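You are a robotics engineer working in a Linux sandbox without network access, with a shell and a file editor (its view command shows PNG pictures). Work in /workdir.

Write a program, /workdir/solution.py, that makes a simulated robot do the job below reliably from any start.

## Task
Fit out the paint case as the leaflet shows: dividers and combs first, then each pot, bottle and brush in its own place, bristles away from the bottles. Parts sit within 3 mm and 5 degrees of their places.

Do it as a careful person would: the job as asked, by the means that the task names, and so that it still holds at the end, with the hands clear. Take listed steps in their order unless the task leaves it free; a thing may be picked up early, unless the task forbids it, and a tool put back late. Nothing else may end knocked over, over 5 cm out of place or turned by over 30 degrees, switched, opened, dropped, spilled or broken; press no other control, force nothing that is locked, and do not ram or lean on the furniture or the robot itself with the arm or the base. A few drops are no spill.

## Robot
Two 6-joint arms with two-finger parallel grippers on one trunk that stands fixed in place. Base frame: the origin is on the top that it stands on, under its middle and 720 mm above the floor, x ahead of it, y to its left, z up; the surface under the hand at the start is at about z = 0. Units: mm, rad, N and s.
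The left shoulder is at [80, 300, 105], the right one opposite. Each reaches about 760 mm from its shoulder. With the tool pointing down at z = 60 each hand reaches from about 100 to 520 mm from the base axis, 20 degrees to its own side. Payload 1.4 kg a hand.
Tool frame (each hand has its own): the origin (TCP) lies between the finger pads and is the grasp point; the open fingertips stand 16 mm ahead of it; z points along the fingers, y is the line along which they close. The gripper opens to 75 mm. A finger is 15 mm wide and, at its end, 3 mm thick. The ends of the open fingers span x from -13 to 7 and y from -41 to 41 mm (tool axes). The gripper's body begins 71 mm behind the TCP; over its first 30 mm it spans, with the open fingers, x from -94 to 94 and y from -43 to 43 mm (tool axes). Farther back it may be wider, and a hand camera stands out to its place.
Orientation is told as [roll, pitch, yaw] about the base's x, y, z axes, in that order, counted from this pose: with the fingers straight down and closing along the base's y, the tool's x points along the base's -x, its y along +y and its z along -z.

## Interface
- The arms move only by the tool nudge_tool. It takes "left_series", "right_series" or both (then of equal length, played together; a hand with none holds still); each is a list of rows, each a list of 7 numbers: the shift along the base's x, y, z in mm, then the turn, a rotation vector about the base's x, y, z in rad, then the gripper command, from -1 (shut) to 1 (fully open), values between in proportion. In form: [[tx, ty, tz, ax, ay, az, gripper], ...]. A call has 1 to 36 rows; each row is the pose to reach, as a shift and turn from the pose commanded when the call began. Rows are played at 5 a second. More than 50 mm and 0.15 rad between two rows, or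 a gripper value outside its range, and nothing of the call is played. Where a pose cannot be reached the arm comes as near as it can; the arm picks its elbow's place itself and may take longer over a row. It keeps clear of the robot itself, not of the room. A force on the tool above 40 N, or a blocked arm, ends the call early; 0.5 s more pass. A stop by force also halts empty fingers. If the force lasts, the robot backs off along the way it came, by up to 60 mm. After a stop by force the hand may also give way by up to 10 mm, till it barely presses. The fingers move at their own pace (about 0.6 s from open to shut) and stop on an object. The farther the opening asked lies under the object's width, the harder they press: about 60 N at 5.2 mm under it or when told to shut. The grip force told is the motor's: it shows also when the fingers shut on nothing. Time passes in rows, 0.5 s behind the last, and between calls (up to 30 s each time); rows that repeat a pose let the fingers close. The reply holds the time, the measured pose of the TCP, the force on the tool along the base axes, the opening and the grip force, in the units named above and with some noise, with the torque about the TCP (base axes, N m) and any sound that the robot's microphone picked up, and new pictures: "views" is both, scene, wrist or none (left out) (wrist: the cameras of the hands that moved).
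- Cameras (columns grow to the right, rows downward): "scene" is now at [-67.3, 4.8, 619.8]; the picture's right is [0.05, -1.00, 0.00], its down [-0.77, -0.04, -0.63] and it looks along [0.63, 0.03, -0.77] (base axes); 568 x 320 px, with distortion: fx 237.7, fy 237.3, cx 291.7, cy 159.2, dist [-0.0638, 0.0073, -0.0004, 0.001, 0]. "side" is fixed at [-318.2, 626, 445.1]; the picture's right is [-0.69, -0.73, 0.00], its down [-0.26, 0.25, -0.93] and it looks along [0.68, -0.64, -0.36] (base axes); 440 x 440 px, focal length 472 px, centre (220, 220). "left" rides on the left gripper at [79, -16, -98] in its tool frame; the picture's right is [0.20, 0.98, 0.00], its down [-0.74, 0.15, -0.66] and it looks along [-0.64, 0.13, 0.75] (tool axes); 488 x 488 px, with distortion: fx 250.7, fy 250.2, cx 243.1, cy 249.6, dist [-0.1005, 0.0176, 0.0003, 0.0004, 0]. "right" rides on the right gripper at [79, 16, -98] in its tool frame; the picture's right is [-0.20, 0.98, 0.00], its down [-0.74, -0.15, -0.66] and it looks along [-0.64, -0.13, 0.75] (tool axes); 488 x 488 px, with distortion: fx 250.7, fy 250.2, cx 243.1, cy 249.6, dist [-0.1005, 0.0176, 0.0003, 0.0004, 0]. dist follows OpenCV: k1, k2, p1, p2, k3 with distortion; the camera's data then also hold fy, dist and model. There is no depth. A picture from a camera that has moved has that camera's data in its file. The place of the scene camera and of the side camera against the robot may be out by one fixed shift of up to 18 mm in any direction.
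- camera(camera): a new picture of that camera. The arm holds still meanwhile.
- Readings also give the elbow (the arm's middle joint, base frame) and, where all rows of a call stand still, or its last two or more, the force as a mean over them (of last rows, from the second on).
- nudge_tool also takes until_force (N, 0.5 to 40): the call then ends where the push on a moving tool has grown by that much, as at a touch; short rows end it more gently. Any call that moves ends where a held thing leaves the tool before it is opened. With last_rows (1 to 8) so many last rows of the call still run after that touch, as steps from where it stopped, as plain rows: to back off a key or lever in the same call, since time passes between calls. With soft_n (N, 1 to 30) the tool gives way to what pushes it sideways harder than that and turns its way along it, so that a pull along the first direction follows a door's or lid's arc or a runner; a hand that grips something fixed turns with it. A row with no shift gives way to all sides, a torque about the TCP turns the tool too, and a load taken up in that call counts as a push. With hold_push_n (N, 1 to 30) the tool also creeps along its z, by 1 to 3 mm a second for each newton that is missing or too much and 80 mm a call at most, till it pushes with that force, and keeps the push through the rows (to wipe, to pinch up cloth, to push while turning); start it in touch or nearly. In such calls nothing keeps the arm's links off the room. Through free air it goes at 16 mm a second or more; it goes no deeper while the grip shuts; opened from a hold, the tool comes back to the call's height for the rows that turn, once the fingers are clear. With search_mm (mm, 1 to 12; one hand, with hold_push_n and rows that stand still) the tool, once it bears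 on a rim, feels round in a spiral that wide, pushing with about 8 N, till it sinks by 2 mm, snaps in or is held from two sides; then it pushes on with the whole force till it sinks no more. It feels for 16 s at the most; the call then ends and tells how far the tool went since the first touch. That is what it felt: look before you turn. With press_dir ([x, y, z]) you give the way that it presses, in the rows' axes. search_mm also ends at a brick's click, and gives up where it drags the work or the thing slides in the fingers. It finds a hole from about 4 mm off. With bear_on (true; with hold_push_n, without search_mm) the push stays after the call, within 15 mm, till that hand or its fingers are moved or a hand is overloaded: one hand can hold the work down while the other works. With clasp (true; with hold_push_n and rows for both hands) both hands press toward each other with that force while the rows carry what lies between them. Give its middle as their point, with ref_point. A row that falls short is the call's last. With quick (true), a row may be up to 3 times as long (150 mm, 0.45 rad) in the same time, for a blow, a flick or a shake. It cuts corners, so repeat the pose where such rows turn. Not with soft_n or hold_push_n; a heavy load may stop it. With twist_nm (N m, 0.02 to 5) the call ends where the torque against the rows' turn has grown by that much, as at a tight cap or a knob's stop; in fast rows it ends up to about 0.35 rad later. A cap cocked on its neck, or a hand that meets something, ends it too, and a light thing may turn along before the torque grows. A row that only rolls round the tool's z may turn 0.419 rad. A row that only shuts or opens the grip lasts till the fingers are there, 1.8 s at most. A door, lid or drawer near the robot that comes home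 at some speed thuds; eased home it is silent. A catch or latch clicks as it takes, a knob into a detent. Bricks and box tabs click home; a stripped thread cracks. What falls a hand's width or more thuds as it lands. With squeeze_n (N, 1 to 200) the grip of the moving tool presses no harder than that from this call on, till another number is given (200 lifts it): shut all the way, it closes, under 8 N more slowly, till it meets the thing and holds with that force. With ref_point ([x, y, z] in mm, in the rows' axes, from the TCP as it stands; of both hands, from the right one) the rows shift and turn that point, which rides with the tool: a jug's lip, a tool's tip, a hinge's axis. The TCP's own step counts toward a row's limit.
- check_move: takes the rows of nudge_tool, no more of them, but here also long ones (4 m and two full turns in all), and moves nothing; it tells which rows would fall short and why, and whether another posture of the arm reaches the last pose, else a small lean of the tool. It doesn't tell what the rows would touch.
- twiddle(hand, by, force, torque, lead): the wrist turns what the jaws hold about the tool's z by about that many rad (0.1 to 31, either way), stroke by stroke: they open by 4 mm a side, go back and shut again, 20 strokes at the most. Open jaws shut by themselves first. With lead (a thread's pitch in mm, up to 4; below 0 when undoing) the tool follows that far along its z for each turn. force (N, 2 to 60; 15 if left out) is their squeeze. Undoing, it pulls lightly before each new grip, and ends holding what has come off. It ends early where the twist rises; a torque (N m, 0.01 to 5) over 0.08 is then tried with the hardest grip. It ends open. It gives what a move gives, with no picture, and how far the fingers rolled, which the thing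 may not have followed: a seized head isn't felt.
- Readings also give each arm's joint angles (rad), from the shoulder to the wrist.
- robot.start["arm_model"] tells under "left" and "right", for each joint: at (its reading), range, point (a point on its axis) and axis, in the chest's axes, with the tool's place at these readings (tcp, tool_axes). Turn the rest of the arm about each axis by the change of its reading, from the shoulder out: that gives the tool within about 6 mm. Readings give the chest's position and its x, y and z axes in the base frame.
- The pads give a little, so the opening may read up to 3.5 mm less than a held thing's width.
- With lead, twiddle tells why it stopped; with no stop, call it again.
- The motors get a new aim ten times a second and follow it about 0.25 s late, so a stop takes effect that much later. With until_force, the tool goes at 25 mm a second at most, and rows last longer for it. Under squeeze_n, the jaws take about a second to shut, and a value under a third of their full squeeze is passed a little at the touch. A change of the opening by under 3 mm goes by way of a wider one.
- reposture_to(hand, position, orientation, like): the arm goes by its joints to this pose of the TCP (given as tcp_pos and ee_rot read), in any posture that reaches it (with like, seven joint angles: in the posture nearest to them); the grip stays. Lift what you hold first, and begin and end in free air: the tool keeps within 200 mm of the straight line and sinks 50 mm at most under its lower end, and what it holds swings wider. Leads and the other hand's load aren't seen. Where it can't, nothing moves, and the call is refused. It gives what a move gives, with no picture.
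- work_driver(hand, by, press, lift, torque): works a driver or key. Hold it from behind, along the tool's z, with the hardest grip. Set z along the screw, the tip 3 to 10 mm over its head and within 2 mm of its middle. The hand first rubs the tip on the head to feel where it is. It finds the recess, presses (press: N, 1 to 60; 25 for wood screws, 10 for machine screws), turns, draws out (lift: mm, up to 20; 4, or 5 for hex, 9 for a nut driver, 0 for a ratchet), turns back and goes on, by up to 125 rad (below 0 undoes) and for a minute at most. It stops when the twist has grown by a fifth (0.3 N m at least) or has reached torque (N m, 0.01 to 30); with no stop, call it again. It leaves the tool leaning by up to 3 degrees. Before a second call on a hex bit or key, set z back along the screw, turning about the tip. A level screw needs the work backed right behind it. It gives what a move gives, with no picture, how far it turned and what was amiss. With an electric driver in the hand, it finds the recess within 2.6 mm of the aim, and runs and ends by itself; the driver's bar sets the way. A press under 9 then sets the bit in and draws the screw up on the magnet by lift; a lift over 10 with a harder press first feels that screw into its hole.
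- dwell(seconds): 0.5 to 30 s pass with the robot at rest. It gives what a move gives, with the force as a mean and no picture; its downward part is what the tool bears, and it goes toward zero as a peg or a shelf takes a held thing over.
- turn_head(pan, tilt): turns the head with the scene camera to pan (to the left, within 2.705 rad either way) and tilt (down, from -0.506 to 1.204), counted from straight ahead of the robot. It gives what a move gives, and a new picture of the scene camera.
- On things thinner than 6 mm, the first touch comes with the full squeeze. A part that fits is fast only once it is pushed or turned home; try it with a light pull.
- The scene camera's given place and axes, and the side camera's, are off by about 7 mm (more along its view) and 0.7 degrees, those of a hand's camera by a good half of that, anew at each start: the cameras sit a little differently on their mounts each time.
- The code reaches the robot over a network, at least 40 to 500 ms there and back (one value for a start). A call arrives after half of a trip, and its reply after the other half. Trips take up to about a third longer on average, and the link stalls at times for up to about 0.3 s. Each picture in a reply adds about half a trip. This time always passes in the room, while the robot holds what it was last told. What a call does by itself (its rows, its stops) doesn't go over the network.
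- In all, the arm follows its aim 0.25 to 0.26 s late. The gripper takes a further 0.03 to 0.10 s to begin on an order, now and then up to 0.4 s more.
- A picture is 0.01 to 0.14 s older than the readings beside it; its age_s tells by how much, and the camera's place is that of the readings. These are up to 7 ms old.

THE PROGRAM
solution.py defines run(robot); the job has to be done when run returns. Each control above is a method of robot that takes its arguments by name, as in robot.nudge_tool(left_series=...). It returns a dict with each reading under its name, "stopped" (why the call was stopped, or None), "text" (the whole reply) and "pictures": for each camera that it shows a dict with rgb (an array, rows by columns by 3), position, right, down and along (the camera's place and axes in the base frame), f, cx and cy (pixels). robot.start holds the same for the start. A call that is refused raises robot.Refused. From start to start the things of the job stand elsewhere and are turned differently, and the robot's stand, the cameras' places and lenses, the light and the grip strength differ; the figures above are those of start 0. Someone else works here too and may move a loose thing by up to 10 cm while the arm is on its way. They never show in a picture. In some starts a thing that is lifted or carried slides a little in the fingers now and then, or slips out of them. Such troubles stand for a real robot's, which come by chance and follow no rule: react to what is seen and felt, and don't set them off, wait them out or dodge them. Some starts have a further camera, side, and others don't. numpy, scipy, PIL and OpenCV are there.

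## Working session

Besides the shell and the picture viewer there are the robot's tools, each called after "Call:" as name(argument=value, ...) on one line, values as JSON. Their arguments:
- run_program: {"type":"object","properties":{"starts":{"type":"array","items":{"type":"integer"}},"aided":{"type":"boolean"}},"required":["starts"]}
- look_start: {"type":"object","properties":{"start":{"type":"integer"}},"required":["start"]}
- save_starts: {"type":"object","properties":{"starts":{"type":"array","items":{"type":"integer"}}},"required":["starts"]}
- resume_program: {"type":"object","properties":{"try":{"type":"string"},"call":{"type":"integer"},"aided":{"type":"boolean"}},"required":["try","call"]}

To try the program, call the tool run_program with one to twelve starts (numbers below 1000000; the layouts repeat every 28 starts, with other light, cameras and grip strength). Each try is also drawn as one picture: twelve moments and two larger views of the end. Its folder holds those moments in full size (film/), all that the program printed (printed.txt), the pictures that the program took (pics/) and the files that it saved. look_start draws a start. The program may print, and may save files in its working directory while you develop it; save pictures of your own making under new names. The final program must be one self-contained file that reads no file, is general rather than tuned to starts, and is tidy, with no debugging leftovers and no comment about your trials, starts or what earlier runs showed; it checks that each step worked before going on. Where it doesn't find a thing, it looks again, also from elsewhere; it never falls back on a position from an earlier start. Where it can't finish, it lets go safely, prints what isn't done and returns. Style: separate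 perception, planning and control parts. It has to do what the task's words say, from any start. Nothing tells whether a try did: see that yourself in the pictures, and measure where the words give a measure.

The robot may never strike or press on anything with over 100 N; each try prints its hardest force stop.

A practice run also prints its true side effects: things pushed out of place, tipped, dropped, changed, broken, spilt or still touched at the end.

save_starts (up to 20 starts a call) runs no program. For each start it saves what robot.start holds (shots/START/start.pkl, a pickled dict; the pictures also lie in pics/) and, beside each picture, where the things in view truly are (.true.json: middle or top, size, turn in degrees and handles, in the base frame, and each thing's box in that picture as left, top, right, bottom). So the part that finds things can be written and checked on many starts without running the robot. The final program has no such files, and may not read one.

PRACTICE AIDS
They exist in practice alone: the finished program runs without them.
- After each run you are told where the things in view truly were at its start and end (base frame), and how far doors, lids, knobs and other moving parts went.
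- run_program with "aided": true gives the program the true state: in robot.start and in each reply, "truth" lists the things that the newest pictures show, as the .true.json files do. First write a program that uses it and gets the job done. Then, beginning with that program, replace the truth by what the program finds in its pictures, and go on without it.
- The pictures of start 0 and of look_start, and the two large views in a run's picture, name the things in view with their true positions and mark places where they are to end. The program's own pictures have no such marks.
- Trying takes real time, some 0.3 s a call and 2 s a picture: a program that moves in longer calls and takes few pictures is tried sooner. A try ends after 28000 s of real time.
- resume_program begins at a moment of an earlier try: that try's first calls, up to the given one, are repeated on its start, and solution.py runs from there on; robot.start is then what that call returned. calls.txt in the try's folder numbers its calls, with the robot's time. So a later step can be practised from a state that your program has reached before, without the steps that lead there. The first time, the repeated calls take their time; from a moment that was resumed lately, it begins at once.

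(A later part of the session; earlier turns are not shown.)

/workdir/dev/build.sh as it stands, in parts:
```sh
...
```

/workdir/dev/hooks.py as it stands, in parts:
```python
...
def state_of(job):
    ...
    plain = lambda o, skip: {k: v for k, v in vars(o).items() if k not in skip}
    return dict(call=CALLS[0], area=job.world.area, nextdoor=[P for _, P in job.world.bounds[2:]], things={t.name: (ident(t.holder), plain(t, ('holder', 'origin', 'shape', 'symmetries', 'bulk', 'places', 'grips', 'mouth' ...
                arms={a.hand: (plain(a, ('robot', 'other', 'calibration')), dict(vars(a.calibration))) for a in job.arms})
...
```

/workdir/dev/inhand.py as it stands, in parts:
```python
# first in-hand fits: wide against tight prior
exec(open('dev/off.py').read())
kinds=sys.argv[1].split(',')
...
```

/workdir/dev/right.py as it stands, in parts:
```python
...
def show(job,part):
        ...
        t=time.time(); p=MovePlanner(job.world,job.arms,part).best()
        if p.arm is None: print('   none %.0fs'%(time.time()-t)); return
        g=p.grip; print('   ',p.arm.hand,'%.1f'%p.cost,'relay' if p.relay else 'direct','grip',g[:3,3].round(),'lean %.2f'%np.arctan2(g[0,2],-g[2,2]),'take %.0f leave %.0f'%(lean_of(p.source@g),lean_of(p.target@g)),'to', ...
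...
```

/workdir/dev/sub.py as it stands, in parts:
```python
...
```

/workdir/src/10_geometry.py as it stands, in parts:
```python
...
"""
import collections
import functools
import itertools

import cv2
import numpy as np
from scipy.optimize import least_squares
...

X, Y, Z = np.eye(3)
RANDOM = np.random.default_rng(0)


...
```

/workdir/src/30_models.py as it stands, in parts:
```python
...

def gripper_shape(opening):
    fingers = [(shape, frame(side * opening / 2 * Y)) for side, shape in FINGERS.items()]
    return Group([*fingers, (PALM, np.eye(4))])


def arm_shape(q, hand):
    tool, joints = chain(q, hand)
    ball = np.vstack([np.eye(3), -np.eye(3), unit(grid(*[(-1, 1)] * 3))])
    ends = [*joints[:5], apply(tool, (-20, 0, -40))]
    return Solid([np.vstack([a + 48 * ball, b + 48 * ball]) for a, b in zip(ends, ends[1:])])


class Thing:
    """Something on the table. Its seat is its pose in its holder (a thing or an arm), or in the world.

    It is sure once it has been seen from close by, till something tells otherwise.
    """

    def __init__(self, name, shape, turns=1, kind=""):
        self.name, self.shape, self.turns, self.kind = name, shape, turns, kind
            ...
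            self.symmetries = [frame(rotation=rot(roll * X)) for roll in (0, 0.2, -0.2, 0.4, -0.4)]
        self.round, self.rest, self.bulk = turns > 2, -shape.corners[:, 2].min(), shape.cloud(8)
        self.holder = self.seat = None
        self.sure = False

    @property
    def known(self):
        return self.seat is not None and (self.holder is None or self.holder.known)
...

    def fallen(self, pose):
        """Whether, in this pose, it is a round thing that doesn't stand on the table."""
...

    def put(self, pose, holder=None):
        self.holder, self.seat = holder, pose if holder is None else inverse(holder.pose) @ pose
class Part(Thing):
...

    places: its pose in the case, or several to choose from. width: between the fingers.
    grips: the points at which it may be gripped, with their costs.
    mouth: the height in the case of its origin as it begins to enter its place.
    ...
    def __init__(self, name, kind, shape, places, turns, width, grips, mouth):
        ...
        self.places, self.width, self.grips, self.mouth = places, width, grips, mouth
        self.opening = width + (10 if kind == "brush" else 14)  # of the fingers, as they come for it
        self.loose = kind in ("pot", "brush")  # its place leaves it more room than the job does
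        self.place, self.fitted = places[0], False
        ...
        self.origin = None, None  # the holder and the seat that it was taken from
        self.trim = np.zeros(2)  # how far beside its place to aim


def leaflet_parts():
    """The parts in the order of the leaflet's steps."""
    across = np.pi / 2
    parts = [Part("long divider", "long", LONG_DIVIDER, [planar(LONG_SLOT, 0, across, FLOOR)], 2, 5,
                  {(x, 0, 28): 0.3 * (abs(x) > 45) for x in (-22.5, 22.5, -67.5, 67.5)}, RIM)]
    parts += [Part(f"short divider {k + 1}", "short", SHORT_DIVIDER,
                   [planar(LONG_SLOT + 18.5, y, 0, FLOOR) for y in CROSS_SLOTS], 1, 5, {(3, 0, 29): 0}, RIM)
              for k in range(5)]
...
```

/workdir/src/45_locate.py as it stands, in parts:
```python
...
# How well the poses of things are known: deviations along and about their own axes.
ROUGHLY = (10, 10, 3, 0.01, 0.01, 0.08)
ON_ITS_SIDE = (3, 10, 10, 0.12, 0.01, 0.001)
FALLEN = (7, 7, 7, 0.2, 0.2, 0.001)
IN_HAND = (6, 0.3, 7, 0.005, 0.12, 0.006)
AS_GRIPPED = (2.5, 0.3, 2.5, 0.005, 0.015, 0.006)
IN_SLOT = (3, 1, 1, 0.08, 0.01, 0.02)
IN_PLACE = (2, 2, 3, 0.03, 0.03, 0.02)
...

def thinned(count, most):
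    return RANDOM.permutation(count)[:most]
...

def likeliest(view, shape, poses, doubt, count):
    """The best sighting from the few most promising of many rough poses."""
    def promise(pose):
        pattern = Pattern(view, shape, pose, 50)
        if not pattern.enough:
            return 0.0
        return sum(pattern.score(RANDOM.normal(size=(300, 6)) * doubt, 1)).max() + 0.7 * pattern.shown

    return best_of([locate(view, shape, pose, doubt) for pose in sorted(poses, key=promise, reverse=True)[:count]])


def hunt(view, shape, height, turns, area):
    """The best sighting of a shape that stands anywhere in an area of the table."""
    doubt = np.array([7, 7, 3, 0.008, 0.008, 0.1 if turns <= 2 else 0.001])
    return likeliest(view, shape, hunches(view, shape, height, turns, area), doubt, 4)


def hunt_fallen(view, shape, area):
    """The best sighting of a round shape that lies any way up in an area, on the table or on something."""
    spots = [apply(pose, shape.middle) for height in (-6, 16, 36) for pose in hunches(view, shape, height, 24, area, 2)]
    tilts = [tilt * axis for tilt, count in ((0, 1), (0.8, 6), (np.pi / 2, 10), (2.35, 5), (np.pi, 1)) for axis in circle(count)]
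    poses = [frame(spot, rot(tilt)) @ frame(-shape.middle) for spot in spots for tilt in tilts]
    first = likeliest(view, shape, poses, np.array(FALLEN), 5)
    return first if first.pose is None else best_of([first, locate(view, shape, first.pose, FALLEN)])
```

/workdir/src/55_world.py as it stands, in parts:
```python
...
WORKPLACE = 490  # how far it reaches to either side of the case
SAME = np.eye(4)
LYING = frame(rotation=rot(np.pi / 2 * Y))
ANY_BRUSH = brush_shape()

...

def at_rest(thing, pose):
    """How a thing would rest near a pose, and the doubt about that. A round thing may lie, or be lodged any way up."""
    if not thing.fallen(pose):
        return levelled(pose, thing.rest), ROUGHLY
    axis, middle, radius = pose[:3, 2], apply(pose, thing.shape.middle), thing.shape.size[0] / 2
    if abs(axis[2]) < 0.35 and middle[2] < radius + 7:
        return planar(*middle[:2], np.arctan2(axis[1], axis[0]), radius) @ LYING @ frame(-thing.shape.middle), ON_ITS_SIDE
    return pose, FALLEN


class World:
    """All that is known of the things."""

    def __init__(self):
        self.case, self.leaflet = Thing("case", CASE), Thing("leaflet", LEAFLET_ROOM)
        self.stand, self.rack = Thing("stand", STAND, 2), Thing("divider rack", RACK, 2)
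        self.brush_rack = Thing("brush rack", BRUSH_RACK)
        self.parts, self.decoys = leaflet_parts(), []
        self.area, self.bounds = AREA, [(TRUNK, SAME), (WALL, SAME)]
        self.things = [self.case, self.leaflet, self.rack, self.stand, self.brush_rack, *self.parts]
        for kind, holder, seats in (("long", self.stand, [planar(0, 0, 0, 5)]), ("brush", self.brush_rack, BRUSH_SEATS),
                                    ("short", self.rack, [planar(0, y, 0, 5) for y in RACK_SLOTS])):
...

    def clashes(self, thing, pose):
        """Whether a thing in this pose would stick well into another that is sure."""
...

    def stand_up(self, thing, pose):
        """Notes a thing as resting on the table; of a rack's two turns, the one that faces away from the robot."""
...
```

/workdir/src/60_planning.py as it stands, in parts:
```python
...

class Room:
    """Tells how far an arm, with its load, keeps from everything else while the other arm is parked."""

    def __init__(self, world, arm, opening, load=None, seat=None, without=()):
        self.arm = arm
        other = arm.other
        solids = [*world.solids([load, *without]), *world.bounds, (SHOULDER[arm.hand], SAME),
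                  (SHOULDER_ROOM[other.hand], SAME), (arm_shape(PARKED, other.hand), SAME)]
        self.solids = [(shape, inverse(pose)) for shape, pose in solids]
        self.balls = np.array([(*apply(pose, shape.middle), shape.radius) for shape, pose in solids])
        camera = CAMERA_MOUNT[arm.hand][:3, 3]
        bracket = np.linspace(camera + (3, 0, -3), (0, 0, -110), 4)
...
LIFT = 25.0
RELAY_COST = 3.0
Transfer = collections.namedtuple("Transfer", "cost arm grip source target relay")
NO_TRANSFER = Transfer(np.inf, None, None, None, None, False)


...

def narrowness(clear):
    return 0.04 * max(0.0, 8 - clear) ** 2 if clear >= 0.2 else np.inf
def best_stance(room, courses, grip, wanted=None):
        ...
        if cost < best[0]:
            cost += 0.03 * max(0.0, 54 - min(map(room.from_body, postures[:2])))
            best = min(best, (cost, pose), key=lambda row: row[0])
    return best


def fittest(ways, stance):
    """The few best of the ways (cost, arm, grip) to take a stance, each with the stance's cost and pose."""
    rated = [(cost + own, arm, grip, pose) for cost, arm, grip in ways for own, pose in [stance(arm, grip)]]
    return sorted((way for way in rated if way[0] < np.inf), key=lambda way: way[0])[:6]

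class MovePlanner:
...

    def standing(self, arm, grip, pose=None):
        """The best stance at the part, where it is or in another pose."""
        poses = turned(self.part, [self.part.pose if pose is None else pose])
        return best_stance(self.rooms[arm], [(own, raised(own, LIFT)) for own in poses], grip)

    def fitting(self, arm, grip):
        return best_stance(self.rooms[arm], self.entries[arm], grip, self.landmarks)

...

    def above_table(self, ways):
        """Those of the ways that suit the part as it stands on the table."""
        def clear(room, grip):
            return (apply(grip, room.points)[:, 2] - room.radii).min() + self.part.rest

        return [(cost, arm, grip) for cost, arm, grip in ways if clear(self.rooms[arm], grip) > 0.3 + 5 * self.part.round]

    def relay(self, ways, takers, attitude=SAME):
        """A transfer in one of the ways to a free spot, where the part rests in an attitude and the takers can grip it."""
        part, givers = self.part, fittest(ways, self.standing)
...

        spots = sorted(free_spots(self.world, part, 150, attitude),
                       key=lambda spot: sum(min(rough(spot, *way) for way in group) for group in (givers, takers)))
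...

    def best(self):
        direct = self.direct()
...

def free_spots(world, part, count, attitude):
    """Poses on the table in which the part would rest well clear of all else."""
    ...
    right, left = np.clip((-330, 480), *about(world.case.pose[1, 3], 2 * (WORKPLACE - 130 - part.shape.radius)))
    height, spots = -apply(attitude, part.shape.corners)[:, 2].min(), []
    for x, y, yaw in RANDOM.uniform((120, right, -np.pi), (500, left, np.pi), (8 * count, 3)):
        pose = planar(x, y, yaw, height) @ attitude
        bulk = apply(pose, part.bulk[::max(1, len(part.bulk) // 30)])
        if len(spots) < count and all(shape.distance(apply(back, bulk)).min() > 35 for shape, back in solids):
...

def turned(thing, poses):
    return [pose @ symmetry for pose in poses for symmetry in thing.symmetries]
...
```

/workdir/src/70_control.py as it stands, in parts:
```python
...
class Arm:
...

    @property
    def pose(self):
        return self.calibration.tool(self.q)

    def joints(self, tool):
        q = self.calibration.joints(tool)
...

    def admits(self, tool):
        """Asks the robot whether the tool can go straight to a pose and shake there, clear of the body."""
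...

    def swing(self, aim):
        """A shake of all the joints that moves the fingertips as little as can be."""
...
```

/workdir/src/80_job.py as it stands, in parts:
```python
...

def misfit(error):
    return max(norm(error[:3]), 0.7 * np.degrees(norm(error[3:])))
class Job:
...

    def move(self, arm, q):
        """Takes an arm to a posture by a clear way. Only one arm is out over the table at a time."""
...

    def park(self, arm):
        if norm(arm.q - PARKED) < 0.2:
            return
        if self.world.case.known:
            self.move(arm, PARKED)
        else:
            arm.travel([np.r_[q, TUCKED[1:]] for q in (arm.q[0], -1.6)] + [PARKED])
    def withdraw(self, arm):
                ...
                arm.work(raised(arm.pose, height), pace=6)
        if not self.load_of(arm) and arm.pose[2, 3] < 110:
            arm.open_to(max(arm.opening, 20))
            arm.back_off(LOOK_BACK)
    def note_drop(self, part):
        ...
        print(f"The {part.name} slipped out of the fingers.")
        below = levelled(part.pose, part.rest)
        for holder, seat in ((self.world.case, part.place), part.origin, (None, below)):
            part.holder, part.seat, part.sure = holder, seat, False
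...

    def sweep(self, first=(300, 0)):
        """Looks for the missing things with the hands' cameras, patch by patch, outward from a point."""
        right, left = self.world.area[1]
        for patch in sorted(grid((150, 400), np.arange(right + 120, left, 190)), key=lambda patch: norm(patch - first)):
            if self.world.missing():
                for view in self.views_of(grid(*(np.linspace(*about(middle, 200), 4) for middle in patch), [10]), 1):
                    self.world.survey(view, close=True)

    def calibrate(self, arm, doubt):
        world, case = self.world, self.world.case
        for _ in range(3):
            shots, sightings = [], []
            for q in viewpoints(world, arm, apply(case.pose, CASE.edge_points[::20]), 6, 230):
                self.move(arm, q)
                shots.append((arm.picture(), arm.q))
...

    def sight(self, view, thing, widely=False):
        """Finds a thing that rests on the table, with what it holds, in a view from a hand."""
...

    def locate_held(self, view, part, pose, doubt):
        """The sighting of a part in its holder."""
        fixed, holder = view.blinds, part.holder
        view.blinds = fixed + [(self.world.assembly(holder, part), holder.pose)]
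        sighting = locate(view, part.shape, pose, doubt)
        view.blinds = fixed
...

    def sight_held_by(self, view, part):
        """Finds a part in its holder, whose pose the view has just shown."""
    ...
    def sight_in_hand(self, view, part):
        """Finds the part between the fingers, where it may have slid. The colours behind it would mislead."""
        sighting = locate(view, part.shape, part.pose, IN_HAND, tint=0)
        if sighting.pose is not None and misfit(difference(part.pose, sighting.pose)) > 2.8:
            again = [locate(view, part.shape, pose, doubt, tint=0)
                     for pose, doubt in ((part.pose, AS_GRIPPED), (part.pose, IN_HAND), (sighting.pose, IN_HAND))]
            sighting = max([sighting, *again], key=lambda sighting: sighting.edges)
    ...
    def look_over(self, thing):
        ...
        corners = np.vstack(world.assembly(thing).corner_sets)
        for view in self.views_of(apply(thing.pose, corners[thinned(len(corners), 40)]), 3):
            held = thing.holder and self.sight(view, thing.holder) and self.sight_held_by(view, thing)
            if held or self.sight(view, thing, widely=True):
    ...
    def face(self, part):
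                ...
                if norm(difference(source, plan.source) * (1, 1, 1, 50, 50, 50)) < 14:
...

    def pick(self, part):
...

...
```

```bash
cd /workdir && cat > /tmp/ed.py <<'E'
exec(open('dev/sub.py').read())
sub('10','''X, Y, Z = np.eye(3)
''','''X, Y, Z = np.eye(3)
SAME = np.eye(4)
''')
sub('10','''import collections
import functools
import itertools
''','''import collections
import copy
import functools
import itertools
import re
''')
# ---- models
cut('30','def gripper_shape','class Thing','''def gripper_shape(opening):
    fingers = [(shape, frame(side * opening / 2 * Y)) for side, shape in FINGERS.items()]
    return Group([*fingers, (PALM, SAME)])


def arm_solids(hand, q, tool, opening):
    """The links, the camera and the gripper of an arm, each with its pose."""
    joints = chain(q, hand)[1]
    ball = np.vstack([np.eye(3), -np.eye(3), unit(grid(*[(-1, 1)] * 3))])
    links = Solid([np.vstack([a + 48 * ball, b + 48 * ball]) for a, b in zip(joints[:4], joints[1:])])
    camera = Solid([np.vstack([end + 22 * ball for end in (CAMERA_MOUNT[hand][:3, 3], -110 * Z)])])
    return [(links, SAME), (camera, tool), *((shape, tool @ pose) for shape, pose in gripper_shape(opening).members)]


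LYING = frame(rotation=rot(np.pi / 2 * Y))
ROLLED = [frame(rotation=rot(quarters * np.pi / 2 * X)) for quarters in (0, 1, -1, 2)]


''')
sub('30','''        self.round, self.rest, self.bulk = turns > 2, -shape.corners[:, 2].min(), shape.cloud(8)
''','''        self.round, self.flat = turns > 2, kind in ("long", "short", "comb")
        self.attitudes = ROLLED if self.flat else [SAME, LYING][:1 + self.round]  # in which it can rest
        self.rest, self.bulk = -shape.corners[:, 2].min(), shape.cloud(8)
''')
cut('30','    def fallen(self','    def put(','''    def resting(self, attitude, x, y, yaw):
        """Its pose as it rests on the table in an attitude, with its middle over (x, y)."""
        centred = attitude @ frame(-self.shape.middle)
        return planar(x, y, yaw, -apply(centred, self.shape.corners)[:, 2].min()) @ centred

    def fallen(self, pose):
        """Whether, in this pose, it is a part that doesn't stand upright on the table."""
        return bool(self.kind) and (pose[2, 2] < 0.95 or pose[2, 3] > self.rest + 9)

''')
sub('30','''        self.opening = width + (10 if kind == "brush" else 14)  # of the fingers, as they come for it
''','''        self.gap = 10 if kind == "brush" else 14  # how much wider the fingers are as they come for it
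''')
sub('30','''        self.trim = np.zeros(2)  # how far beside its place to aim
''','''        self.trim = np.zeros(2)  # how far beside its place to aim

    def by_edges(self, grip):
        """Whether a grip takes a flat part by its top and bottom edges."""
        return self.flat and abs(grip[2, 1]) > 0.7

    def span(self, grip):
        """Its width between the fingers."""
        return self.shape.size[2] if self.by_edges(grip) else self.width
''')
sub('30','''    places: its pose in the case, or several to choose from. width: between the fingers.
''','''    places: its pose in the case, or several to choose from. width: between the fingers, as it goes in.
''')
# ---- view
sub('40','''    @property
    def eye(self):''','''    def covered(self, solids):
        """The same view with some shapes ruled out."""
        view = copy.copy(self)
        view.free = self.free.copy()
        for shape, pose in solids:
            view.cover(shape, pose)
        return view

    @property
    def eye(self):''')
# ---- locate
sub('45','''ON_ITS_SIDE = (3, 10, 10, 0.12, 0.01, 0.001)
FALLEN = (7, 7, 7, 0.2, 0.2, 0.001)
''','')
sub('45','''ROUGHLY = (10, 10, 3, 0.01, 0.01, 0.08)
''','')
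cut('45','def likeliest',None,'''def likeliest(view, shape, poses, doubt, count):
    """Sightings from the few most promising of many rough poses."""
    def promise(pose):
        pattern = Pattern(view, shape, pose, 50)
        if not pattern.enough:
            return 0.0
        return sum(pattern.score(RANDOM.normal(size=(300, 6)) * doubt, 1)).max() + 0.7 * pattern.shown

    return [locate(view, shape, pose, doubt) for pose in sorted(poses, key=promise, reverse=True)[:count]]


def hunt(view, clues, shape, thing, area, attitude=SAME):
    """Sightings of a thing's shape at rest anywhere in an area of the table. Hunches come from the view clues."""
    laid = Group([(shape, attitude)])
    height, turns = thing.resting(attitude, 0, 0, 0)[2, 3], thing.turns if attitude is SAME else 1
    poses = [pose @ attitude for pose in hunches(clues, laid, height, turns, area)]
    return likeliest(view, shape, poses, resting_doubt(thing, attitude, 7, 0.1), 4)


def hunt_fallen(view, clues, thing, area):
    """Sightings of a part that lies any way up in an area, on the table or on something."""
    shape = thing.shape
    if thing.round:
        marks = [pose @ frame(shape.middle) for z in (-6, 16, 36) for pose in hunches(clues, shape, z, 24, area, 2)]
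        rings = ((0, 1), (0.8, 6), (np.pi / 2, 10), (2.35, 5), (np.pi, 1))
        turns = [tilt * axis for tilt, count in rings for axis in circle(count)]
    else:
        laid = Group([(shape, ROLLED[1] @ frame(-shape.middle))])
        marks = [pose for z in (5, 18, 32, 48) for pose in hunches(clues, laid, z, thing.turns, area, 3)]
        turns = np.outer(np.arange(8 if thing.flat else 1), np.pi / 4 * X)
    poses = [mark @ frame(rotation=rot(turn)) @ frame(-shape.middle) for mark in marks for turn in turns]
    doubt = fallen_doubt(thing)
    sightings = likeliest(view, shape, poses, doubt, 6)
    return sightings + [locate(view, shape, seen.pose, doubt) for seen in sightings if seen.edges > 0.6]
''')
sub('45','''def thinned(count, most):''','''def resting_doubt(thing, attitude, shift=10.0, turn=0.08):
    """The deviations of a thing that rests on the table in an attitude."""
    up = np.abs(attitude[2, :3]) > 0.5
    return np.r_[np.where(up, 3, shift), np.where(up, turn, 0.01) * (1, 1, 0.1 if thing.round else 1)]


def fallen_doubt(thing):
    """The deviations of a part that is lodged any way up."""
    sway = min(0.25, 14 / thing.shape.radius)
    return np.array([7, 7, 7, *((0.2, 0.2, 0.001) if thing.round else (0.25 if thing.flat else 0.001, sway, sway))])


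def thinned(count, most):''')
# ---- world
sub('55','''SAME = np.eye(4)
LYING = frame(rotation=rot(np.pi / 2 * Y))
''','')
cut('55','def at_rest','class World','''def at_rest(thing, pose):
    """How a thing would rest near a pose, and the doubt about that. A part may be lodged any way up."""
    if thing.round and pose[2, 2] < 0.95:
        pose = pose @ planar(0, 0, np.arctan2(-pose[2, 1], -pose[2, 0]))
    for attitude in thing.attitudes:
        resting = thing.resting(attitude, *apply(pose, thing.shape.middle)[:2], heading(pose @ inverse(attitude)))
        gaps = apply(pose, thing.shape.corners) - apply(resting, thing.shape.corners)
        if not thing.kind or gaps[:, 2].mean() < 9 and norm(gaps - gaps.mean(0)).max() < 6:
            return resting, resting_doubt(thing, attitude)
    return pose, fallen_doubt(thing)


def right_way_round(view, thing, sighting):
    """The best of a flat part's sighting and its half turns, which differ only in the notches."""
    if not thing.flat or sighting.edges < 0.5:
        return sighting
    poses = [sighting.pose @ twist(np.r_[0, 0, 0, np.pi * axis], thing.shape.middle) for axis in (X, Y, Z)]
    return best_of([sighting, *(locate(view, thing.shape, pose, IN_PLACE) for pose in poses[:1 if thing.turns > 1 else 3])])


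''')
cut('55','    def clashes(','    def stand_up(','''    def settled(self, thing):
        """The things that are sure, apart from one and what it holds."""
        return [other for other in self.things
                if other.known and thing not in (other, other.holder) and (other.holder or other).sure]

    def possible(self, thing, pose):
        """Whether a thing in this pose would be within the workplace, and stick well into nothing that is sure."""
        middle = thing.shape.middle
        core = apply(pose, middle + (thing.bulk - middle) * (0.9, 0.2 if thing.flat else 0.8, 0.8))
        inside = [other.shape.distance(apply(inverse(other.pose), core)) < -1.5 for other in self.settled(thing)]
        within_area = all(low < at < high for at, (low, high) in zip(apply(pose, middle), self.area))
        return within_area and np.any([core[:, 2] < -6, *inside], 0).mean() < 0.15

    def seek(self, view, thing, area, close=True):
        """The best sighting of a thing anywhere in an area. Only a close view can tell how a part is lodged."""
        shape = self.assembly(thing)
        solids = [(other.shape, other.pose) for other in self.settled(thing) if other is not self.case]
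        clues = view.covered(solids + [(LEAFLET, self.leaflet.pose)] if self.leaflet.known else solids)
        sightings = hunt(view, clues, shape, thing, area)
        if thing.kind and not any(striking(seen) and self.possible(thing, seen.pose) for seen in sightings):
            if close:
                sightings += [seen for seen in hunt_fallen(view, clues, thing, area) if seen.edges > 0.75]
            elif thing.dropped and len(thing.attitudes) > 1:
                sightings += hunt(view, clues, shape, thing, area, thing.attitudes[1])
        best = best_of([seen for seen in sightings if seen.pose is not None and self.possible(thing, seen.pose)])
        return right_way_round(view, thing, best) if close and thing.dropped else best

    def survey(self, view):
        """Looks for the things that aren't known in a picture from the head."""
        for shape, pose in self.decoys:
            view.cover(shape, pose)
        for thing in self.things:
            if thing.known:
                view.cover(LEAFLET if thing is self.leaflet else thing.shape, thing.pose)
        later = {"bottle": 1, "comb": 2}
        for thing in sorted(self.missing(), key=lambda thing: later.get(thing.kind, 0)):
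            if thing is not self.leaflet:
                shape, sighting = self.assembly(thing), self.seek(view, thing, self.area, close=False)
            elif self.case.known:
                poses = [self.case.pose @ planar(135, y) for y in (0, -60)]
                shape, sighting = LEAFLET, best_of([locate(view, LEAFLET, pose, BEHIND_CASE) for pose in poses])
            else:
                continue
            if sighting.score > 1.15:
                note("found", thing.name, sighting.pose[:3, 3], sighting.edges, sighting.score)
                self.stand_up(thing, sighting.pose)
                view.cover(shape, sighting.pose)

''')
sub('45','''IN_HAND = (''','''BEHIND_CASE = (20, 30, 3, 0.003, 0.02, 0.06)
IN_HAND = (''')
sub('30','''        self.sure = False

    @property
    def known''','''        self.sure = self.dropped = False

    @property
    def known''')
E
python /tmp/ed.py; grep -n "opening\|\.width\|arm_shape\|ROUGHLY\|FALLEN\|clashes" src/[5678]*
```

```text
src/50_calibration.py:11:def finger_edges(opening):
src/50_calibration.py:15:        outer, inner = (FINGER_OUTLINE + opening / 2 * Y) * (1, side, 1)
src/50_calibration.py:23:def fit_mount(pictures, opening, hand):
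src/50_calibration.py:24:    """The camera's pose in the tool frame, from the fingers in pictures taken at one opening."""
src/50_calibration.py:27:    points, directions = finger_edges(opening)
src/60_planning.py:18:    def __init__(self, world, arm, opening, load=None, seat=None, without=()):
src/60_planning.py:22:                  (SHOULDER_ROOM[other.hand], SAME), (arm_shape(PARKED, other.hand), SAME)]
src/60_planning.py:27:        plain = [points + side * opening / 2 * Y for side, points in FINGER_BULK.items()] + [PALM_BULK]
src/60_planning.py:250:        self.rooms = {arm: Room(world, arm, part.opening, without=[part]) for arm in arms}
src/70_control.py:36:        self.aim, self.opening = self.q, FULL_OPENING
src/70_control.py:45:        self.width = reply[f"{self.hand}_width"]
src/70_control.py:59:        here, grip = forward(self.aim, self.hand), 2 * self.opening / FULL_OPENING - 1
src/70_control.py:152:    def open_to(self, opening):
src/70_control.py:153:        self.opening = opening
src/70_control.py:163:        return View(picture, self.pose @ self.calibration.mount, [(gripper_shape(self.width), self.pose)])
src/80_job.py:35:        route = plan_route(Room(self.world, arm, arm.opening, load, load and load.seat), q)
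src/80_job.py:51:        if load and arm.width < load.width - 3.6:
src/80_job.py:58:            arm.open_to(max(arm.opening, 20))
src/80_job.py:80:                for shape in (TRUNK, *(arm_shape(arm.q, arm.hand) for arm in self.arms)):
src/80_job.py:89:            arm.opening = FULL_OPENING
src/80_job.py:161:        if convincing(sighting) and not thing.sure and world.clashes(thing, sighting.pose):
src/80_job.py:242:            arm.opening = part.opening
src/80_job.py:261:        tips = apply(tool, np.vstack(gripper_shape(part.opening).corner_sets))
src/80_job.py:270:        note("width", arm.width, difference(tool, arm.pose) * DEG)
src/80_job.py:271:        if not -3.6 < arm.width - part.width < 2:
src/80_job.py:272:            arm.open_to(min(part.opening + max(0, arm.width - part.width), FULL_OPENING))
src/80_job.py:284:        arm.open_to(0.25 * part.width + 0.75 * part.opening)
src/80_job.py:376:        room, aside = Room(self.world, arm, arm.opening), np.sign(CAMERA_MOUNT[arm.hand][1, 3])
```

```bash
cd /workdir && cat > /tmp/ed.py <<'E'
exec(open('dev/sub.py').read())
cut('55','def right_way_round','class World','''def right_way_round(view, thing, sighting):
    """Tries the half turns of a flat part that may have tumbled, since they differ only in the notches."""
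    if not thing.flat or sighting.edges < 0.5 or not (thing.dropped or thing.fallen(sighting.pose)):
        return sighting
    turns = [twist(np.r_[0, 0, 0, np.pi * axis], thing.shape.middle) for axis in (0 * X, X, Y, Z)]
    return best_of([locate(view, thing.shape, sighting.pose @ turn, IN_PLACE) for turn in turns[:4 // thing.turns]])


''')
sub('55','''best) if close and thing.dropped else best''','''best) if close else best''')
cut('60','class Room','        self.solids = [(shape, inverse','''class Room:
    """Tells how far an arm, with its load, keeps from everything else.

    The other arm is parked, unless its posture and opening are given.
    """

    def __init__(self, world, arm, opening, load=None, seat=None, without=(), other=(PARKED, FULL_OPENING)):
        self.arm = arm
        solids = [*world.solids([load, *without]), *world.bounds, (SHOULDER[arm.hand], SAME),
                  (SHOULDER_ROOM[arm.other.hand], SAME), *arm.other.solids(*other)]
''')
sub('60','''Transfer = collections.namedtuple("Transfer", "cost arm grip source target relay")
NO_TRANSFER = Transfer(np.inf, None, None, None, None, False)
''','''# A part goes from source to target: its place, a spot on the way (relay), or a pose in the air where the other hand
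# takes it in the grip onward.
Transfer = collections.namedtuple("Transfer", "cost arm grip source target relay onward", defaults=[None])
NO_TRANSFER = Transfer(np.inf, None, None, None, None, False)
''')
sub('60','''def narrowness(clear):''','''def passing_grips(part):
    """Ways to grip a fallen flat part near an end, by its edges or from below, that leave its top to the other hand."""
    grips, middle = [], part.shape.middle
    for attitude, x, yaw, lean in itertools.product(ROLLED[1:], (-1, 1), (0, np.pi), LEANS):
        half = abs(attitude[2, :3] @ part.shape.size) / 2
        tips = (x * min(part.shape.size[0] / 2 - 6, 67.5), 0, max(0.7 - half + 7 * abs(np.sin(lean)), half - 11))
        grips.append((2 * lean ** 2, frame(middle) @ inverse(attitude) @ backed_off(hand_pose(tips, yaw, lean), 15.5)))
    return grips


def meeting_poses(giver, grip, onward):
    """Poses in the air in which two hands can hold a part, each from its own side."""
    side = np.sign(giver.base[1])
    u, _, v = np.linalg.svd(np.outer((0, -side, -1), grip[:3, 2]) + np.outer((0, side, -1), onward[:3, 2]))
    turn = u @ np.diag([1, 1, np.linalg.det(u @ v)]) @ v
    return [frame(position, rot(RANDOM.normal(size=3) * 0.4) @ turn) @ frame(-onward[:3, 3])
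            for position in RANDOM.uniform((200, -90, 150), (400, 90, 260), (80, 3))]


def narrowness(clear):''')
sub('60','''            cost += 0.03 * max(0.0, 54 - min(map(room.from_body, postures[:2])))
            best = min(best, (cost, pose), key=lambda row: row[0])
''','''            from_body = min(map(room.from_body, postures[:2]))
            cost += 0.03 * max(0.0, 54 - from_body)
            doubtful = from_body < 90 and (arm.snags or arm.other.snags)
            if cost < best[0] and (not doubtful or arm.admits(*postures[:2])):
                best = cost, pose
''')
sub('60','''        self.rooms = {arm: Room(world, arm, part.opening, without=[part]) for arm in arms}
''','''        self.rooms = functools.cache(lambda arm, span: Room(world, arm, span + part.gap, without=[part]))
''')
sub('60','''    def standing(self, arm, grip, pose=None):''','''    def room(self, arm, grip):
        return self.rooms(arm, self.part.span(grip))

    def standing(self, arm, grip, pose=None):''')
sub('60','best_stance(self.rooms[arm], [(own','best_stance(self.room(arm, grip), [(own')
sub('60','best_stance(self.rooms[arm], self.entries','best_stance(self.room(arm, grip), self.entries')
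cut('60','    def above_table','    def relay','''    def above_table(self, ways):
        """Those of the ways that suit the part as it stands on the table."""
        def clear(arm, grip):
            room = self.room(arm, grip)
            return (apply(grip, room.points)[:, 2] - room.radii).min() + self.part.rest

        return [(cost, arm, grip) for cost, arm, grip in ways if clear(arm, grip) > 0.3 + 5 * self.part.round]

''')
cut('60','    def best(self)','def free_spots','''    def meeting(self, giver, grip, onward):
        """The cost and the pose of the best meeting in the air, at which the other hand takes the part."""
        part, taker, span = self.part, giver.other, self.part.span(grip)

        def postures(pose):
            return (giver.calibration.joints(pose @ grip), taker.calibration.joints(pose @ onward),
                    taker.calibration.joints(backed_off(pose @ onward, LOOK_BACK)))

        rated = sorted(((sum(map(strain, postures(pose))) / 2, pose) for pose in meeting_poses(giver, grip, onward)),
                       key=lambda row: row[0])
        for cost, pose in itertools.takewhile(lambda row: row[0] < np.inf, rated[:4]):
            giving, *taking = postures(pose)
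            room = Room(self.world, giver, span, part, inverse(grip), other=(taking[1], part.width))
            if room.at(giving) > HANDS_APART:
                clear = Room(self.world, taker, part.width + part.gap, without=[part], other=(giving, span)).along(taking)
                if clear > HANDS_APART:
                    return cost + 0.05 * (AMPLE - clear), pose
        return np.inf, None

    def passing(self):
        """A transfer that lifts a fallen flat part and hands it to the other arm, the right way up."""
        ways = [(cost, arm, grip) for arm in self.arms for cost, grip in passing_grips(self.part)]
        givers, best = fittest(ways, self.standing, 10), NO_TRANSFER
        takers = [(cost + min(self.fitting(arm, grip)[0], RELAY_COST + 2), arm, grip) for cost, arm, grip in self.ways
                  if any(arm is giver[1].other for giver in givers)]
        pairs = sorted(itertools.product(givers, takers), key=lambda pair: pair[0][0] + pair[1][0])
        for (cost, giver, grip, source), (own, taker, onward) in pairs:
            if taker is not giver and cost + own + 1.5 < best.cost and norm((grip - onward)[:3, 3]) > 30:
                meeting, pose = self.meeting(giver, grip, onward)
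                if cost + own + meeting < best.cost:
                    best = Transfer(cost + own + meeting, giver, grip, source, pose, True, onward)
        return best

    def best(self):
        part, direct = self.part, self.direct()
        if direct.cost < RELAY_COST + 1:
            return direct
        ways, fallen = self.above_table(self.ways), not part.holder and part.fallen(part.pose)
        takers = fittest(ways, self.fitting)
        relay = self.righting(takers) if part.round and part.fallen(part.pose) else self.relay(ways, takers)
        if part.flat and fallen and relay.cost > RELAY_COST:
            relay = min(relay, self.passing(), key=lambda transfer: transfer.cost)
        return relay if relay.cost + RELAY_COST < direct.cost else direct


def plan_setting_down(world, part):
    """A free spot on the table, near the hand, where the held part can be stood or else laid; or None."""
    planner, stances = MovePlanner(world, [part.holder], part), []
    for attitude in part.attitudes:
        for spot in sorted(free_spots(world, part, 150, attitude), key=lambda spot: norm(difference(part.pose, spot)[:2])):
            stances.append(planner.standing(part.holder, part.grip, spot))
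            if sum(cost < np.inf for cost, _ in stances) == 15:
                break
        if any(cost < np.inf for cost, _ in stances):
            return min(stances, key=lambda stance: stance[0])[1]
    return None


''')
sub('60','''def fittest(ways, stance):''','''def fittest(ways, stance, count=6):''')
sub('60','''key=lambda way: way[0])[:6]''','''key=lambda way: way[0])[:count]''')
sub('60','''RELAY_COST = 3.0
''','''RELAY_COST = 3.0
HANDS_APART = 12.0
''')
cut('60','''    height, spots = -apply''','''        bulk = apply(pose''','''    spots = []
    for x, y, yaw in RANDOM.uniform((120, right, -np.pi), (500, left, np.pi), (8 * count, 3)):
        pose = part.resting(attitude, x, y, yaw)
''')
# ---- control
cut('70','    def admits','    def swing','''    def admits(self, start, end):
        """Asks the robot whether the arm could go from one posture to another and shake there, clear of the body."""
        lead_in = np.linspace(self.q, start, 10)
        aims = np.vstack([lead_in, np.linspace(start, end, 6), end + np.outer((1.5, -1.5), self.swing(end))]) + self.sag
        short = re.search(r"fall short: row ([\\d, ]+)", self.robot.check_move(**self.series(aims))["text"])
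        return not short or int(short[1].split(",")[-1]) <= len(lead_in)

''')
sub('70','''    def joints(self, tool):''','''    def solids(self, q, opening):
        return arm_solids(self.hand, q, self.calibration.tool(q), opening)

    def joints(self, tool):''')
# ---- job
cut('80','    def move(self','    def park','''    def move(self, arm, q, alone=True):
        """Takes an arm to a posture by a clear way. As a rule it is out over the table alone."""
        other, load = arm.other, self.load_of(arm)
        if alone:
            self.park(other)
        route = plan_route(Room(self.world, arm, arm.opening, load, load and load.seat, other=(other.q, other.width)), q)
        if route is None:
            raise Trouble(f"there is no clear way for the {arm.hand} arm")
        arm.travel(route)

''')
sub('80','''        if norm(arm.q - PARKED) < 0.2:
            return
        if self.world.case.known:
            self.move(arm, PARKED)
''','''        if parked(arm):
            return
        if self.world.case.known:
            self.move(arm, PARKED, alone=False)
''')
sub('80','''def misfit(error):''','''def parked(arm):
    return norm(arm.q - PARKED) < 0.2


def misfit(error):''')
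sub('80','arm.width < load.width - 3.6','arm.width < load.span(load.grip) - 3.6')
sub('80','''        if not self.load_of(arm) and arm.pose[2, 3] < 110:
''','''        if not self.load_of(arm) and (arm.pose[2, 3] < 110 or not (parked(arm) or parked(arm.other))):
''')
sub('80','''        below = levelled(part.pose, part.rest)
''','''        below, part.dropped = levelled(part.pose, part.rest), True
''')
sub('80','''                for shape in (TRUNK, *(arm_shape(arm.q, arm.hand) for arm in self.arms)):
                    view.cover(shape, SAME)
                self.world.survey(view)
''','''                robot = [solid for arm in self.arms for solid in arm.solids(arm.q, arm.width)]
                self.world.survey(view.covered([(TRUNK, SAME), *robot]))
''')
cut('80','    def sweep(','    def calibrate','''    def sweep(self, first=(300, 0)):
        """Looks for the missing things with the hands' cameras, patch by patch, outward from a point."""
        world = self.world
        right, left = world.area[1]
        for patch in sorted(grid((150, 400), np.arange(right + 120, left, 190)), key=lambda patch: norm(patch - first)):
            points = grid(*(np.linspace(*about(middle, 200), 4) for middle in patch), [10])
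            for view in self.views_of(points, 1) if world.missing() else ():
                for thing in (thing for thing in world.missing() if thing is not world.leaflet):
                    sighting = world.seek(self.amid(view, thing), thing, world.area)
                    if striking(sighting):
                        note("swept", thing.name, sighting.pose[:3, 3], sighting.edges, sighting.score)
                        world.stand_up(thing, sighting.pose)

''')
cut('80','    def sight(self','    def locate_held','''    def amid(self, view, thing):
        """A view in which all that is sure may hide the thing."""
        return view.behind([(other.shape, other.pose) for other in self.world.settled(thing)])

    def sight(self, view, thing, widely=False):
        """Finds a thing that rests on the table, with what it holds, in a view from a hand."""
        world, view = self.world, self.amid(view, thing)
        sighting = right_way_round(view, thing, locate(view, world.assembly(thing), *at_rest(thing, thing.pose)))
        if convincing(sighting) and not thing.sure and not world.possible(thing, sighting.pose):
            sighting = NOTHING
        if widely or not convincing(sighting):
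            sighting = best_of([sighting, world.seek(view, thing, [about(middle, 300) for middle in thing.pose[:2, 3]])])
        found = convincing(sighting) and (thing.sure or not thing.dropped or sighting.edges > 0.75)
        note("sight", thing.name, found, sighting.edges, sighting.score, sighting.shown, found and sighting.pose[:3, 2:].T.ravel()) if thing.dropped else 0
        if found:
            thing.put(nearest(turned(thing, [sighting.pose]), thing.pose))
        return found

''')
cut('80','    def locate_held','    def sight_held_by','''    def locate_held(self, view, part, pose, doubt):
        """The sighting of a part in its holder."""
        return locate(view.behind([(self.world.assembly(part.holder, part), part.holder.pose)]), part.shape, pose, doubt)

''')
sub('40','''    def covered(self, solids):''','''    def behind(self, solids):
        """The same view with more shapes that may stand in front."""
        view = copy.copy(self)
        view.blinds = self.blinds + solids
        return view

    def covered(self, solids):''')
sub('80','''        sighting = locate(view, part.shape, part.pose, IN_HAND, tint=0)
''','''        axes = [0, 2, 1, 3, 5, 4] if part.by_edges(part.grip) else range(6)
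        loosely, tightly = np.take(IN_HAND, axes), np.take(AS_GRIPPED, axes)
        sighting = locate(view, part.shape, part.pose, loosely, tint=0)
''')
sub('80','((part.pose, AS_GRIPPED), (part.pose, IN_HAND), (sighting.pose, IN_HAND))','((part.pose, tightly), (part.pose, loosely), (sighting.pose, loosely))')
sub('80','''        for view in self.views_of(apply(thing.pose, corners[thinned(len(corners), 40)]), 3):
''','''        around = apply(thing.pose, corners[thinned(len(corners), 40)])
        for view in self.views_of(around + 100 * thing.dropped * circle(len(around)), 3):
''')
sub('80','''            arm.opening = part.opening
            self.move(arm, arm.joints(backed_off(plan.source''','''            arm.opening = part.span(plan.grip) + part.gap
            self.move(arm, arm.joints(backed_off(plan.source''')
sub('80','arm.admits(source @ plan.grip)','arm.admits(arm.q, arm.joints(source @ plan.grip))')
cut('80','    def pick(self','    def set_down','''    def take(self, arm, part, pose, grip):
        """Shuts the fingers on a part that has this pose. They draw it to their middle."""
        opening, span = arm.opening, part.span(grip)
        note("at grip", difference(pose @ grip, arm.pose) * DEG)
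        arm.open_to(0)
        note("width", arm.width, difference(pose @ grip, arm.pose) * DEG)
        if not -3.6 < arm.width - span < 2:
            arm.open_to(min(opening + max(0, arm.width - span), FULL_OPENING))
            raise Trouble(f"the {part.name} wasn't gripped")
        seat = inverse(arm.pose) @ pose
        part.holder, part.grip = arm, grip
        part.seat = frame(seat[:3, 3] - (apply(seat, grip[:3, 3]) @ Y) * Y, grip[:3, :3].T)

    def pick(self, part):
        plan = self.face(part)
        arm, tool = plan.arm, plan.source @ plan.grip
        tips = apply(tool, np.vstack(gripper_shape(arm.opening).corner_sets))
        above_foot = tips[:, 2].min() - apply(part.pose, part.bulk)[:, 2].min()
        if above_foot < 7 and not part.holder:
            arm.settle(backed_off(tool, 45), raised(tool, 7))
            arm.lower(tool, most=8 if above_foot < 2.5 else 2)
        else:
            arm.settle(backed_off(tool, 45), tool)
        part.origin = part.holder, part.seat
        self.take(arm, part, plan.source, plan.grip)
        if not plan.relay:
            part.place = nearest(turned(part, [part.place]), inverse(self.world.case.pose) @ plan.target)
        arm.glide(raised(arm.pose, LIFT))
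        return plan

    def hand_over(self, part, pose, grip):
        """Holds a part out in a pose, and has the other hand take it."""
        giver, taker, opening = part.holder, part.holder.other, part.span(part.grip) + part.gap
        self.move(giver, giver.joints(pose @ inverse(part.seat)))
        self.sight_in_hand(giver.look(), part)
        taker.opening = part.width + part.gap
        for aside in (0, 30, -30):
            self.move(taker, taker.joints(part.pose @ grip @ frame((0, aside, -LOOK_BACK))), alone=False)
            sighting = locate(taker.look().behind(giver.solids(giver.q, giver.width)), part.shape, part.pose, IN_OTHER_HAND, 0)
            note("other hand", sighting.edges, sighting.score)
            if sighting.edges > 0.65:
                break
        else:
            raise Trouble(f"the {taker.hand} hand's camera doesn't find the {part.name}")
        tool = sighting.pose @ grip
        taker.settle(backed_off(tool, 45), tool)
        self.take(taker, part, sighting.pose, grip)
        giver.open_to(opening)
        giver.back_off(LOOK_BACK)
        self.reconsider(part)

    def let_go(self, part, pose, holder):
        arm = part.holder
        arm.open_to(part.span(part.grip) + 0.75 * part.gap)
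        part.put(pose, holder)
        arm.back_off(LOOK_BACK)

''')
sub('45','''IN_SLOT = (''','''IN_OTHER_HAND = (5, 5, 4, 0.03, 0.03, 0.03)
IN_SLOT = (''')
sub('80','''        view, case, seat = part.holder.look(), self.world.case, part.seat
        view.blinds.append((CASE, case.pose))
''','''        view, seat = part.holder.look().behind([(CASE, self.world.case.pose)]), part.seat
''')
sub('80','''                if plan.relay:
                    self.set_down(part, plan.target)
''','''                if plan.onward is not None:
                    self.hand_over(part, plan.target, plan.onward)
                elif plan.relay:
                    self.set_down(part, plan.target)
''')
E
python /tmp/ed.py; grep -n "blinds" src/*
```

```text
src/40_view.py:32:    def __init__(self, picture, pose, blinds=()):
src/40_view.py:33:        self.rgb, self.pose, self.blinds = picture["rgb"], pose, list(blinds)
src/40_view.py:55:        view.blinds = self.blinds + solids
src/40_view.py:89:        for shape, pose in self.blinds:
```

```bash
cd /workdir && export OMP_NUM_THREADS=1 OPENBLAS_NUM_THREADS=1; cat > /tmp/ed.py <<'E'
exec(open('dev/sub.py').read())
sub('60','''            return (giver.calibration.joints(pose @ grip), taker.calibration.joints(pose @ onward),
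                    taker.calibration.joints(backed_off(pose @ onward, LOOK_BACK)))

        rated = sorted(((sum(map(strain, postures(pose))) / 2, pose)''','''            return [arm.calibration.joints(backed_off(pose @ own, back))
                    for arm, own in ((giver, grip), (taker, onward)) for back in (0, LOOK_BACK)]

        rated = sorted(((sum(map(strain, postures(pose))) / 2, pose)''')
sub('60','giving, *taking = postures(pose)','giving, _, *taking = postures(pose)')
E
python /tmp/ed.py; sed -i "s/'turns', 'opening'))/'turns', 'opening', 'gap', 'flat', 'attitudes'))/" dev/hooks.py
cat > dev/passing.py <<'E'
exec(open('dev/off.py').read())
rng=np.random.default_rng(1)
for run,tag in (('031_start38','done comb 1'),('031_start32','done short divider 2'),('031_start34','done short divider 2')):
  for name in ('long divider','short divider 5','comb 2'):
    for k in range(3):
        job=state(run,tag); part=named(job,name); w=job.world; part.holder=part.seat=None
        part.place=w.free_places(part)[0]
        att=ROLLED[rng.choice([1,2,1,2,3])]
        spot=free_spots(w,part,1,att)[0]; part.put(spot)
        t=time.time(); p=MovePlanner(w,job.arms,part).best(); t=time.time()-t
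        if p.arm is None: print(run[-2:],name,spot[:3,3].round(),'none %.0fs'%t); continue
        print(run[-2:],name,spot[:3,3].round(),'up %d'%spot[2,2],p.arm.hand,'%.1f'%p.cost,p.grip[:3,3].round(),p.grip[:3,2],'->',None if p.onward is None else (p.onward[:3,3],p.onward[:3,2]),p.target[:3,3].round(),'%.0fs'%t,flush=True)
E
python dev/passing.py
```

```text
Traceback (most recent call last):
  File "/workdir/dev/passing.py", line 9, in <module>
    spot=free_spots(w,part,1,att)[0]; part.put(spot)
         ~~~~~~~~~~~~~~~~~~~~~~~~^^^
IndexError: list index out of range
```

```bash
cd /workdir && export OMP_NUM_THREADS=1 OPENBLAS_NUM_THREADS=1; sed -i 's/free_spots(w,part,1,att)/free_spots(w,part,100,att)/' dev/passing.py; python dev/passing.py
```

```text
Traceback (most recent call last):
  File "/workdir/dev/passing.py", line 9, in <module>
    spot=free_spots(w,part,100,att)[0]; part.put(spot)
         ~~~~~~~~~~~~~~~~~~~~~~~~~~^^^
IndexError: list index out of range
```

```bash
cd /workdir && export OMP_NUM_THREADS=1 OPENBLAS_NUM_THREADS=1; cat > /tmp/ed.py <<'E'
exec(open('dev/sub.py').read())
cut('60','def free_spots','def turned','''def free_spots(world, part, attitude, count=150):
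    """Poses on the table in which the part would rest clear of all else: well clear, where there is room for that."""
    solids = [(shape, inverse(pose)) for shape, pose in [*world.solids([part]), *world.bounds]]
    right, left = np.clip((-330, 480), *about(world.case.pose[1, 3], 2 * (WORKPLACE - 130 - part.shape.radius)))
    spots = []
    for margin in (35, 15):
        for x, y, yaw in RANDOM.uniform((120, right, -np.pi), (500, left, np.pi), (8 * count * (len(spots) < 10), 3)):
            pose = part.resting(attitude, x, y, yaw)
            bulk = apply(pose, part.bulk[::max(1, len(part.bulk) // 40)])
            if len(spots) < count and all(shape.distance(apply(back, bulk)).min() > margin for shape, back in solids):
                spots.append(pose)
    return spots


''')
sub('60','free_spots(self.world, part, 150, attitude)','free_spots(self.world, part, attitude)')
sub('60','free_spots(world, part, 150, attitude)','free_spots(world, part, attitude)')
E
python /tmp/ed.py; sed -i 's/free_spots(w,part,100,att)/free_spots(w,part,att)/' dev/passing.py; python dev/passing.py
```

```text
38 long divider [165.  54.   2.] up 0 left 4.0 [64. 15. 15.] [ 0.2  -0.98 -0.  ] -> (array([-22.5,   0. ,  28. ]), array([ 0.43,  0.  , -0.9 ])) [376. -31. 196.] 4s
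38 long divider [131.  44.   2.] up 0 right 2.9 [-71.  15.  15.] [ 0.2  -0.98 -0.  ] -> (array([22.5,  0. , 28. ]), array([-0.43,  0.  , -0.9 ])) [375. -22. 231.] 4s
38 long divider [ 201. -217.    2.] up 0 right 3.1 [ 68. -14.  15.] [ 0.  1. -0.] -> (array([-22.5,   0. ,  28. ]), array([ 0.43,  0.  , -0.9 ])) [272. -55. 230.] 2s
38 short divider 5 [162.  22.  30.] up -1 left 2.5 [-28.   0.  -4.] [ 0. -0.  1.] -> (array([ 3.,  0., 29.]), array([ 0.15,  0.  , -0.99])) [330.  -3. 211.] 1s
38 short divider 5 [150.   1.   2.] up 0 left 4.2 [-31.  15.  15.] [ 0.2  -0.98 -0.  ] -> (array([ 3.,  0., 29.]), array([ 0.15,  0.  , -0.99])) [230.  93. 146.] 1s
38 short divider 5 [ 163. -194.    2.] up 0 right 9.1 [31. 15. 15.] [-0.2  -0.98 -0.  ] -> (array([ 3.,  0., 29.]), array([ 0.,  0., -1.])) [230.  63. 137.] 1s
38 comb 2 [122.  75.  30.] up -1 left 2.5 [42.  0. -4.] [ 0. -0.  1.] -> (array([ 0.,  0., 26.]), array([ 0.,  0., -1.])) [262.  52. 204.] 2s
38 comb 2 [173.  23.  30.] up -1 left 2.5 [42.  0. -4.] [ 0. -0.  1.] -> (array([ 0.,  0., 26.]), array([ 0.,  0., -1.])) [328. -16. 260.] 2s
38 comb 2 [142.  11.   6.] up 0 left 4.3 [-45.  11.  15.] [ 0.2  -0.98 -0.  ] -> (array([ 0.,  0., 26.]), array([ 0.,  0., -1.])) [352.  -6. 181.] 2sTraceback (most recent call last):
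  File "/workdir/dev/passing.py", line 9, in <module>
    spot=free_spots(w,part,att)[0]; part.put(spot)
         ~~~~~~~~~~~~~~~~~~~~~~^^^
IndexError: list index out of range
```

```bash
cd /workdir && export OMP_NUM_THREADS=1 OPENBLAS_NUM_THREADS=1; cat > /tmp/ed.py <<'E'
exec(open('dev/sub.py').read())
cut('60','''    right, left = np.clip((-330''','def turned','''    right, left = np.clip((-420, 560), *about(world.case.pose[1, 3], 2 * (WORKPLACE - 130)))
    spots = []
    for margin in (35, 15):
        for x, y, yaw in RANDOM.uniform((120, right, -np.pi), (500, left, np.pi), (10 * count * (len(spots) < 10), 3)):
            pose = part.resting(attitude, x, y, yaw)
            bulk = apply(pose, part.bulk[::max(1, len(part.bulk) // 40)])
            if len(spots) < count and right < bulk[:, 1].min() and bulk[:, 1].max() < left:
                if all(shape.distance(apply(back, bulk)).min() > margin for shape, back in solids):
                    spots.append(pose)
    return spots


''')
E
python /tmp/ed.py; python dev/passing.py 2>&1 | tail -18
cat > dev/drops.py <<'E'
# injected drops: the fingers open on the way
DROPS = []; DICE = [None]
_travel = Arm.travel
def travel(self, route):
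    job = JOB[0]; load = job.load_of(self)
    if not (load and load.name in DROPS): return _travel(self, route)
    DROPS.remove(load.name)
    corners = [self.aim, *(q + self.sag for q in route)]
    aims = [q for a, b in zip(corners, corners[1:]) for q in steps_between(a, b, self.hand, 44, 0.135)]
    aims = np.array([self.aim, *aims, aims[-1], aims[-1]]); aims = (aims[:-2] + 2 * aims[1:-1] + aims[2:]) / 4
    k = int(DICE[0].integers(1, len(aims))); k0 = max(0, k - 4)
    self.play(list(aims[:k0])); rest = aims[k0:k + 2]
    s = self.series(rest); rows = s[self.hand + '_series']
    for row in rows[k - k0:]: row[6] = min(1, 2 * (load.span(load.grip) + 16) / 75 - 1)
    self.read(self.robot.nudge_tool(**s)); self.aim = rest[-1]
    self.opening = load.span(load.grip) + 16; self.play([self.aim] * 2); self.open_to(0)
    note('DROPPED', load.name, 'row', k, 'of', len(aims), self.pose[:3, 3])
    raise Trouble('injected slip')
Arm.travel = travel
def drop_run(robot, plan):
    job = begin(robot); DICE[0] = np.random.default_rng(int(abs(sum(robot.start['left_tcp_pos'])) * 1000 + robot.start['pictures']['scene']['rgb'].sum()))
    try:
        job.prepare(); checkpoint('prepared')
        for name, chance in plan(DICE[0]):
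            part = next(p for p in job.world.parts if p.name == name)
            if DICE[0].random() < chance: DROPS.append(name)
            try: job.fit(part)
            except Trouble as t: note('ESCAPED', t)
            note('RESULT', name, part.fitted)
            if name == 'long divider' and not part.fitted: break
    except Exception: traceback.print_exc()
    dump(); job.finish(); dump(); print('calls', CALLS[0], 'wall %.0f' % (time.time() - T0))
E
cat dev/drops.py > dev/e5.py; cat >> dev/e5.py <<'E'
def run(robot):
    drop_run(robot, lambda dice: [('long divider', .5), ('short divider 1', 1), ('short divider 2', 1), ('comb 1', 1), ('blue brush', 0)][:4])
E
dev/build.sh dev/e5.py
```

```text
Traceback (most recent call last):
  File "/workdir/dev/passing.py", line 9, in <module>
    spot=free_spots(w,part,att)[0]; part.put(spot)
         ~~~~~~~~~~~~~~~~~~~~~~^^^
IndexError: list index out of range
2530 solution.py
```

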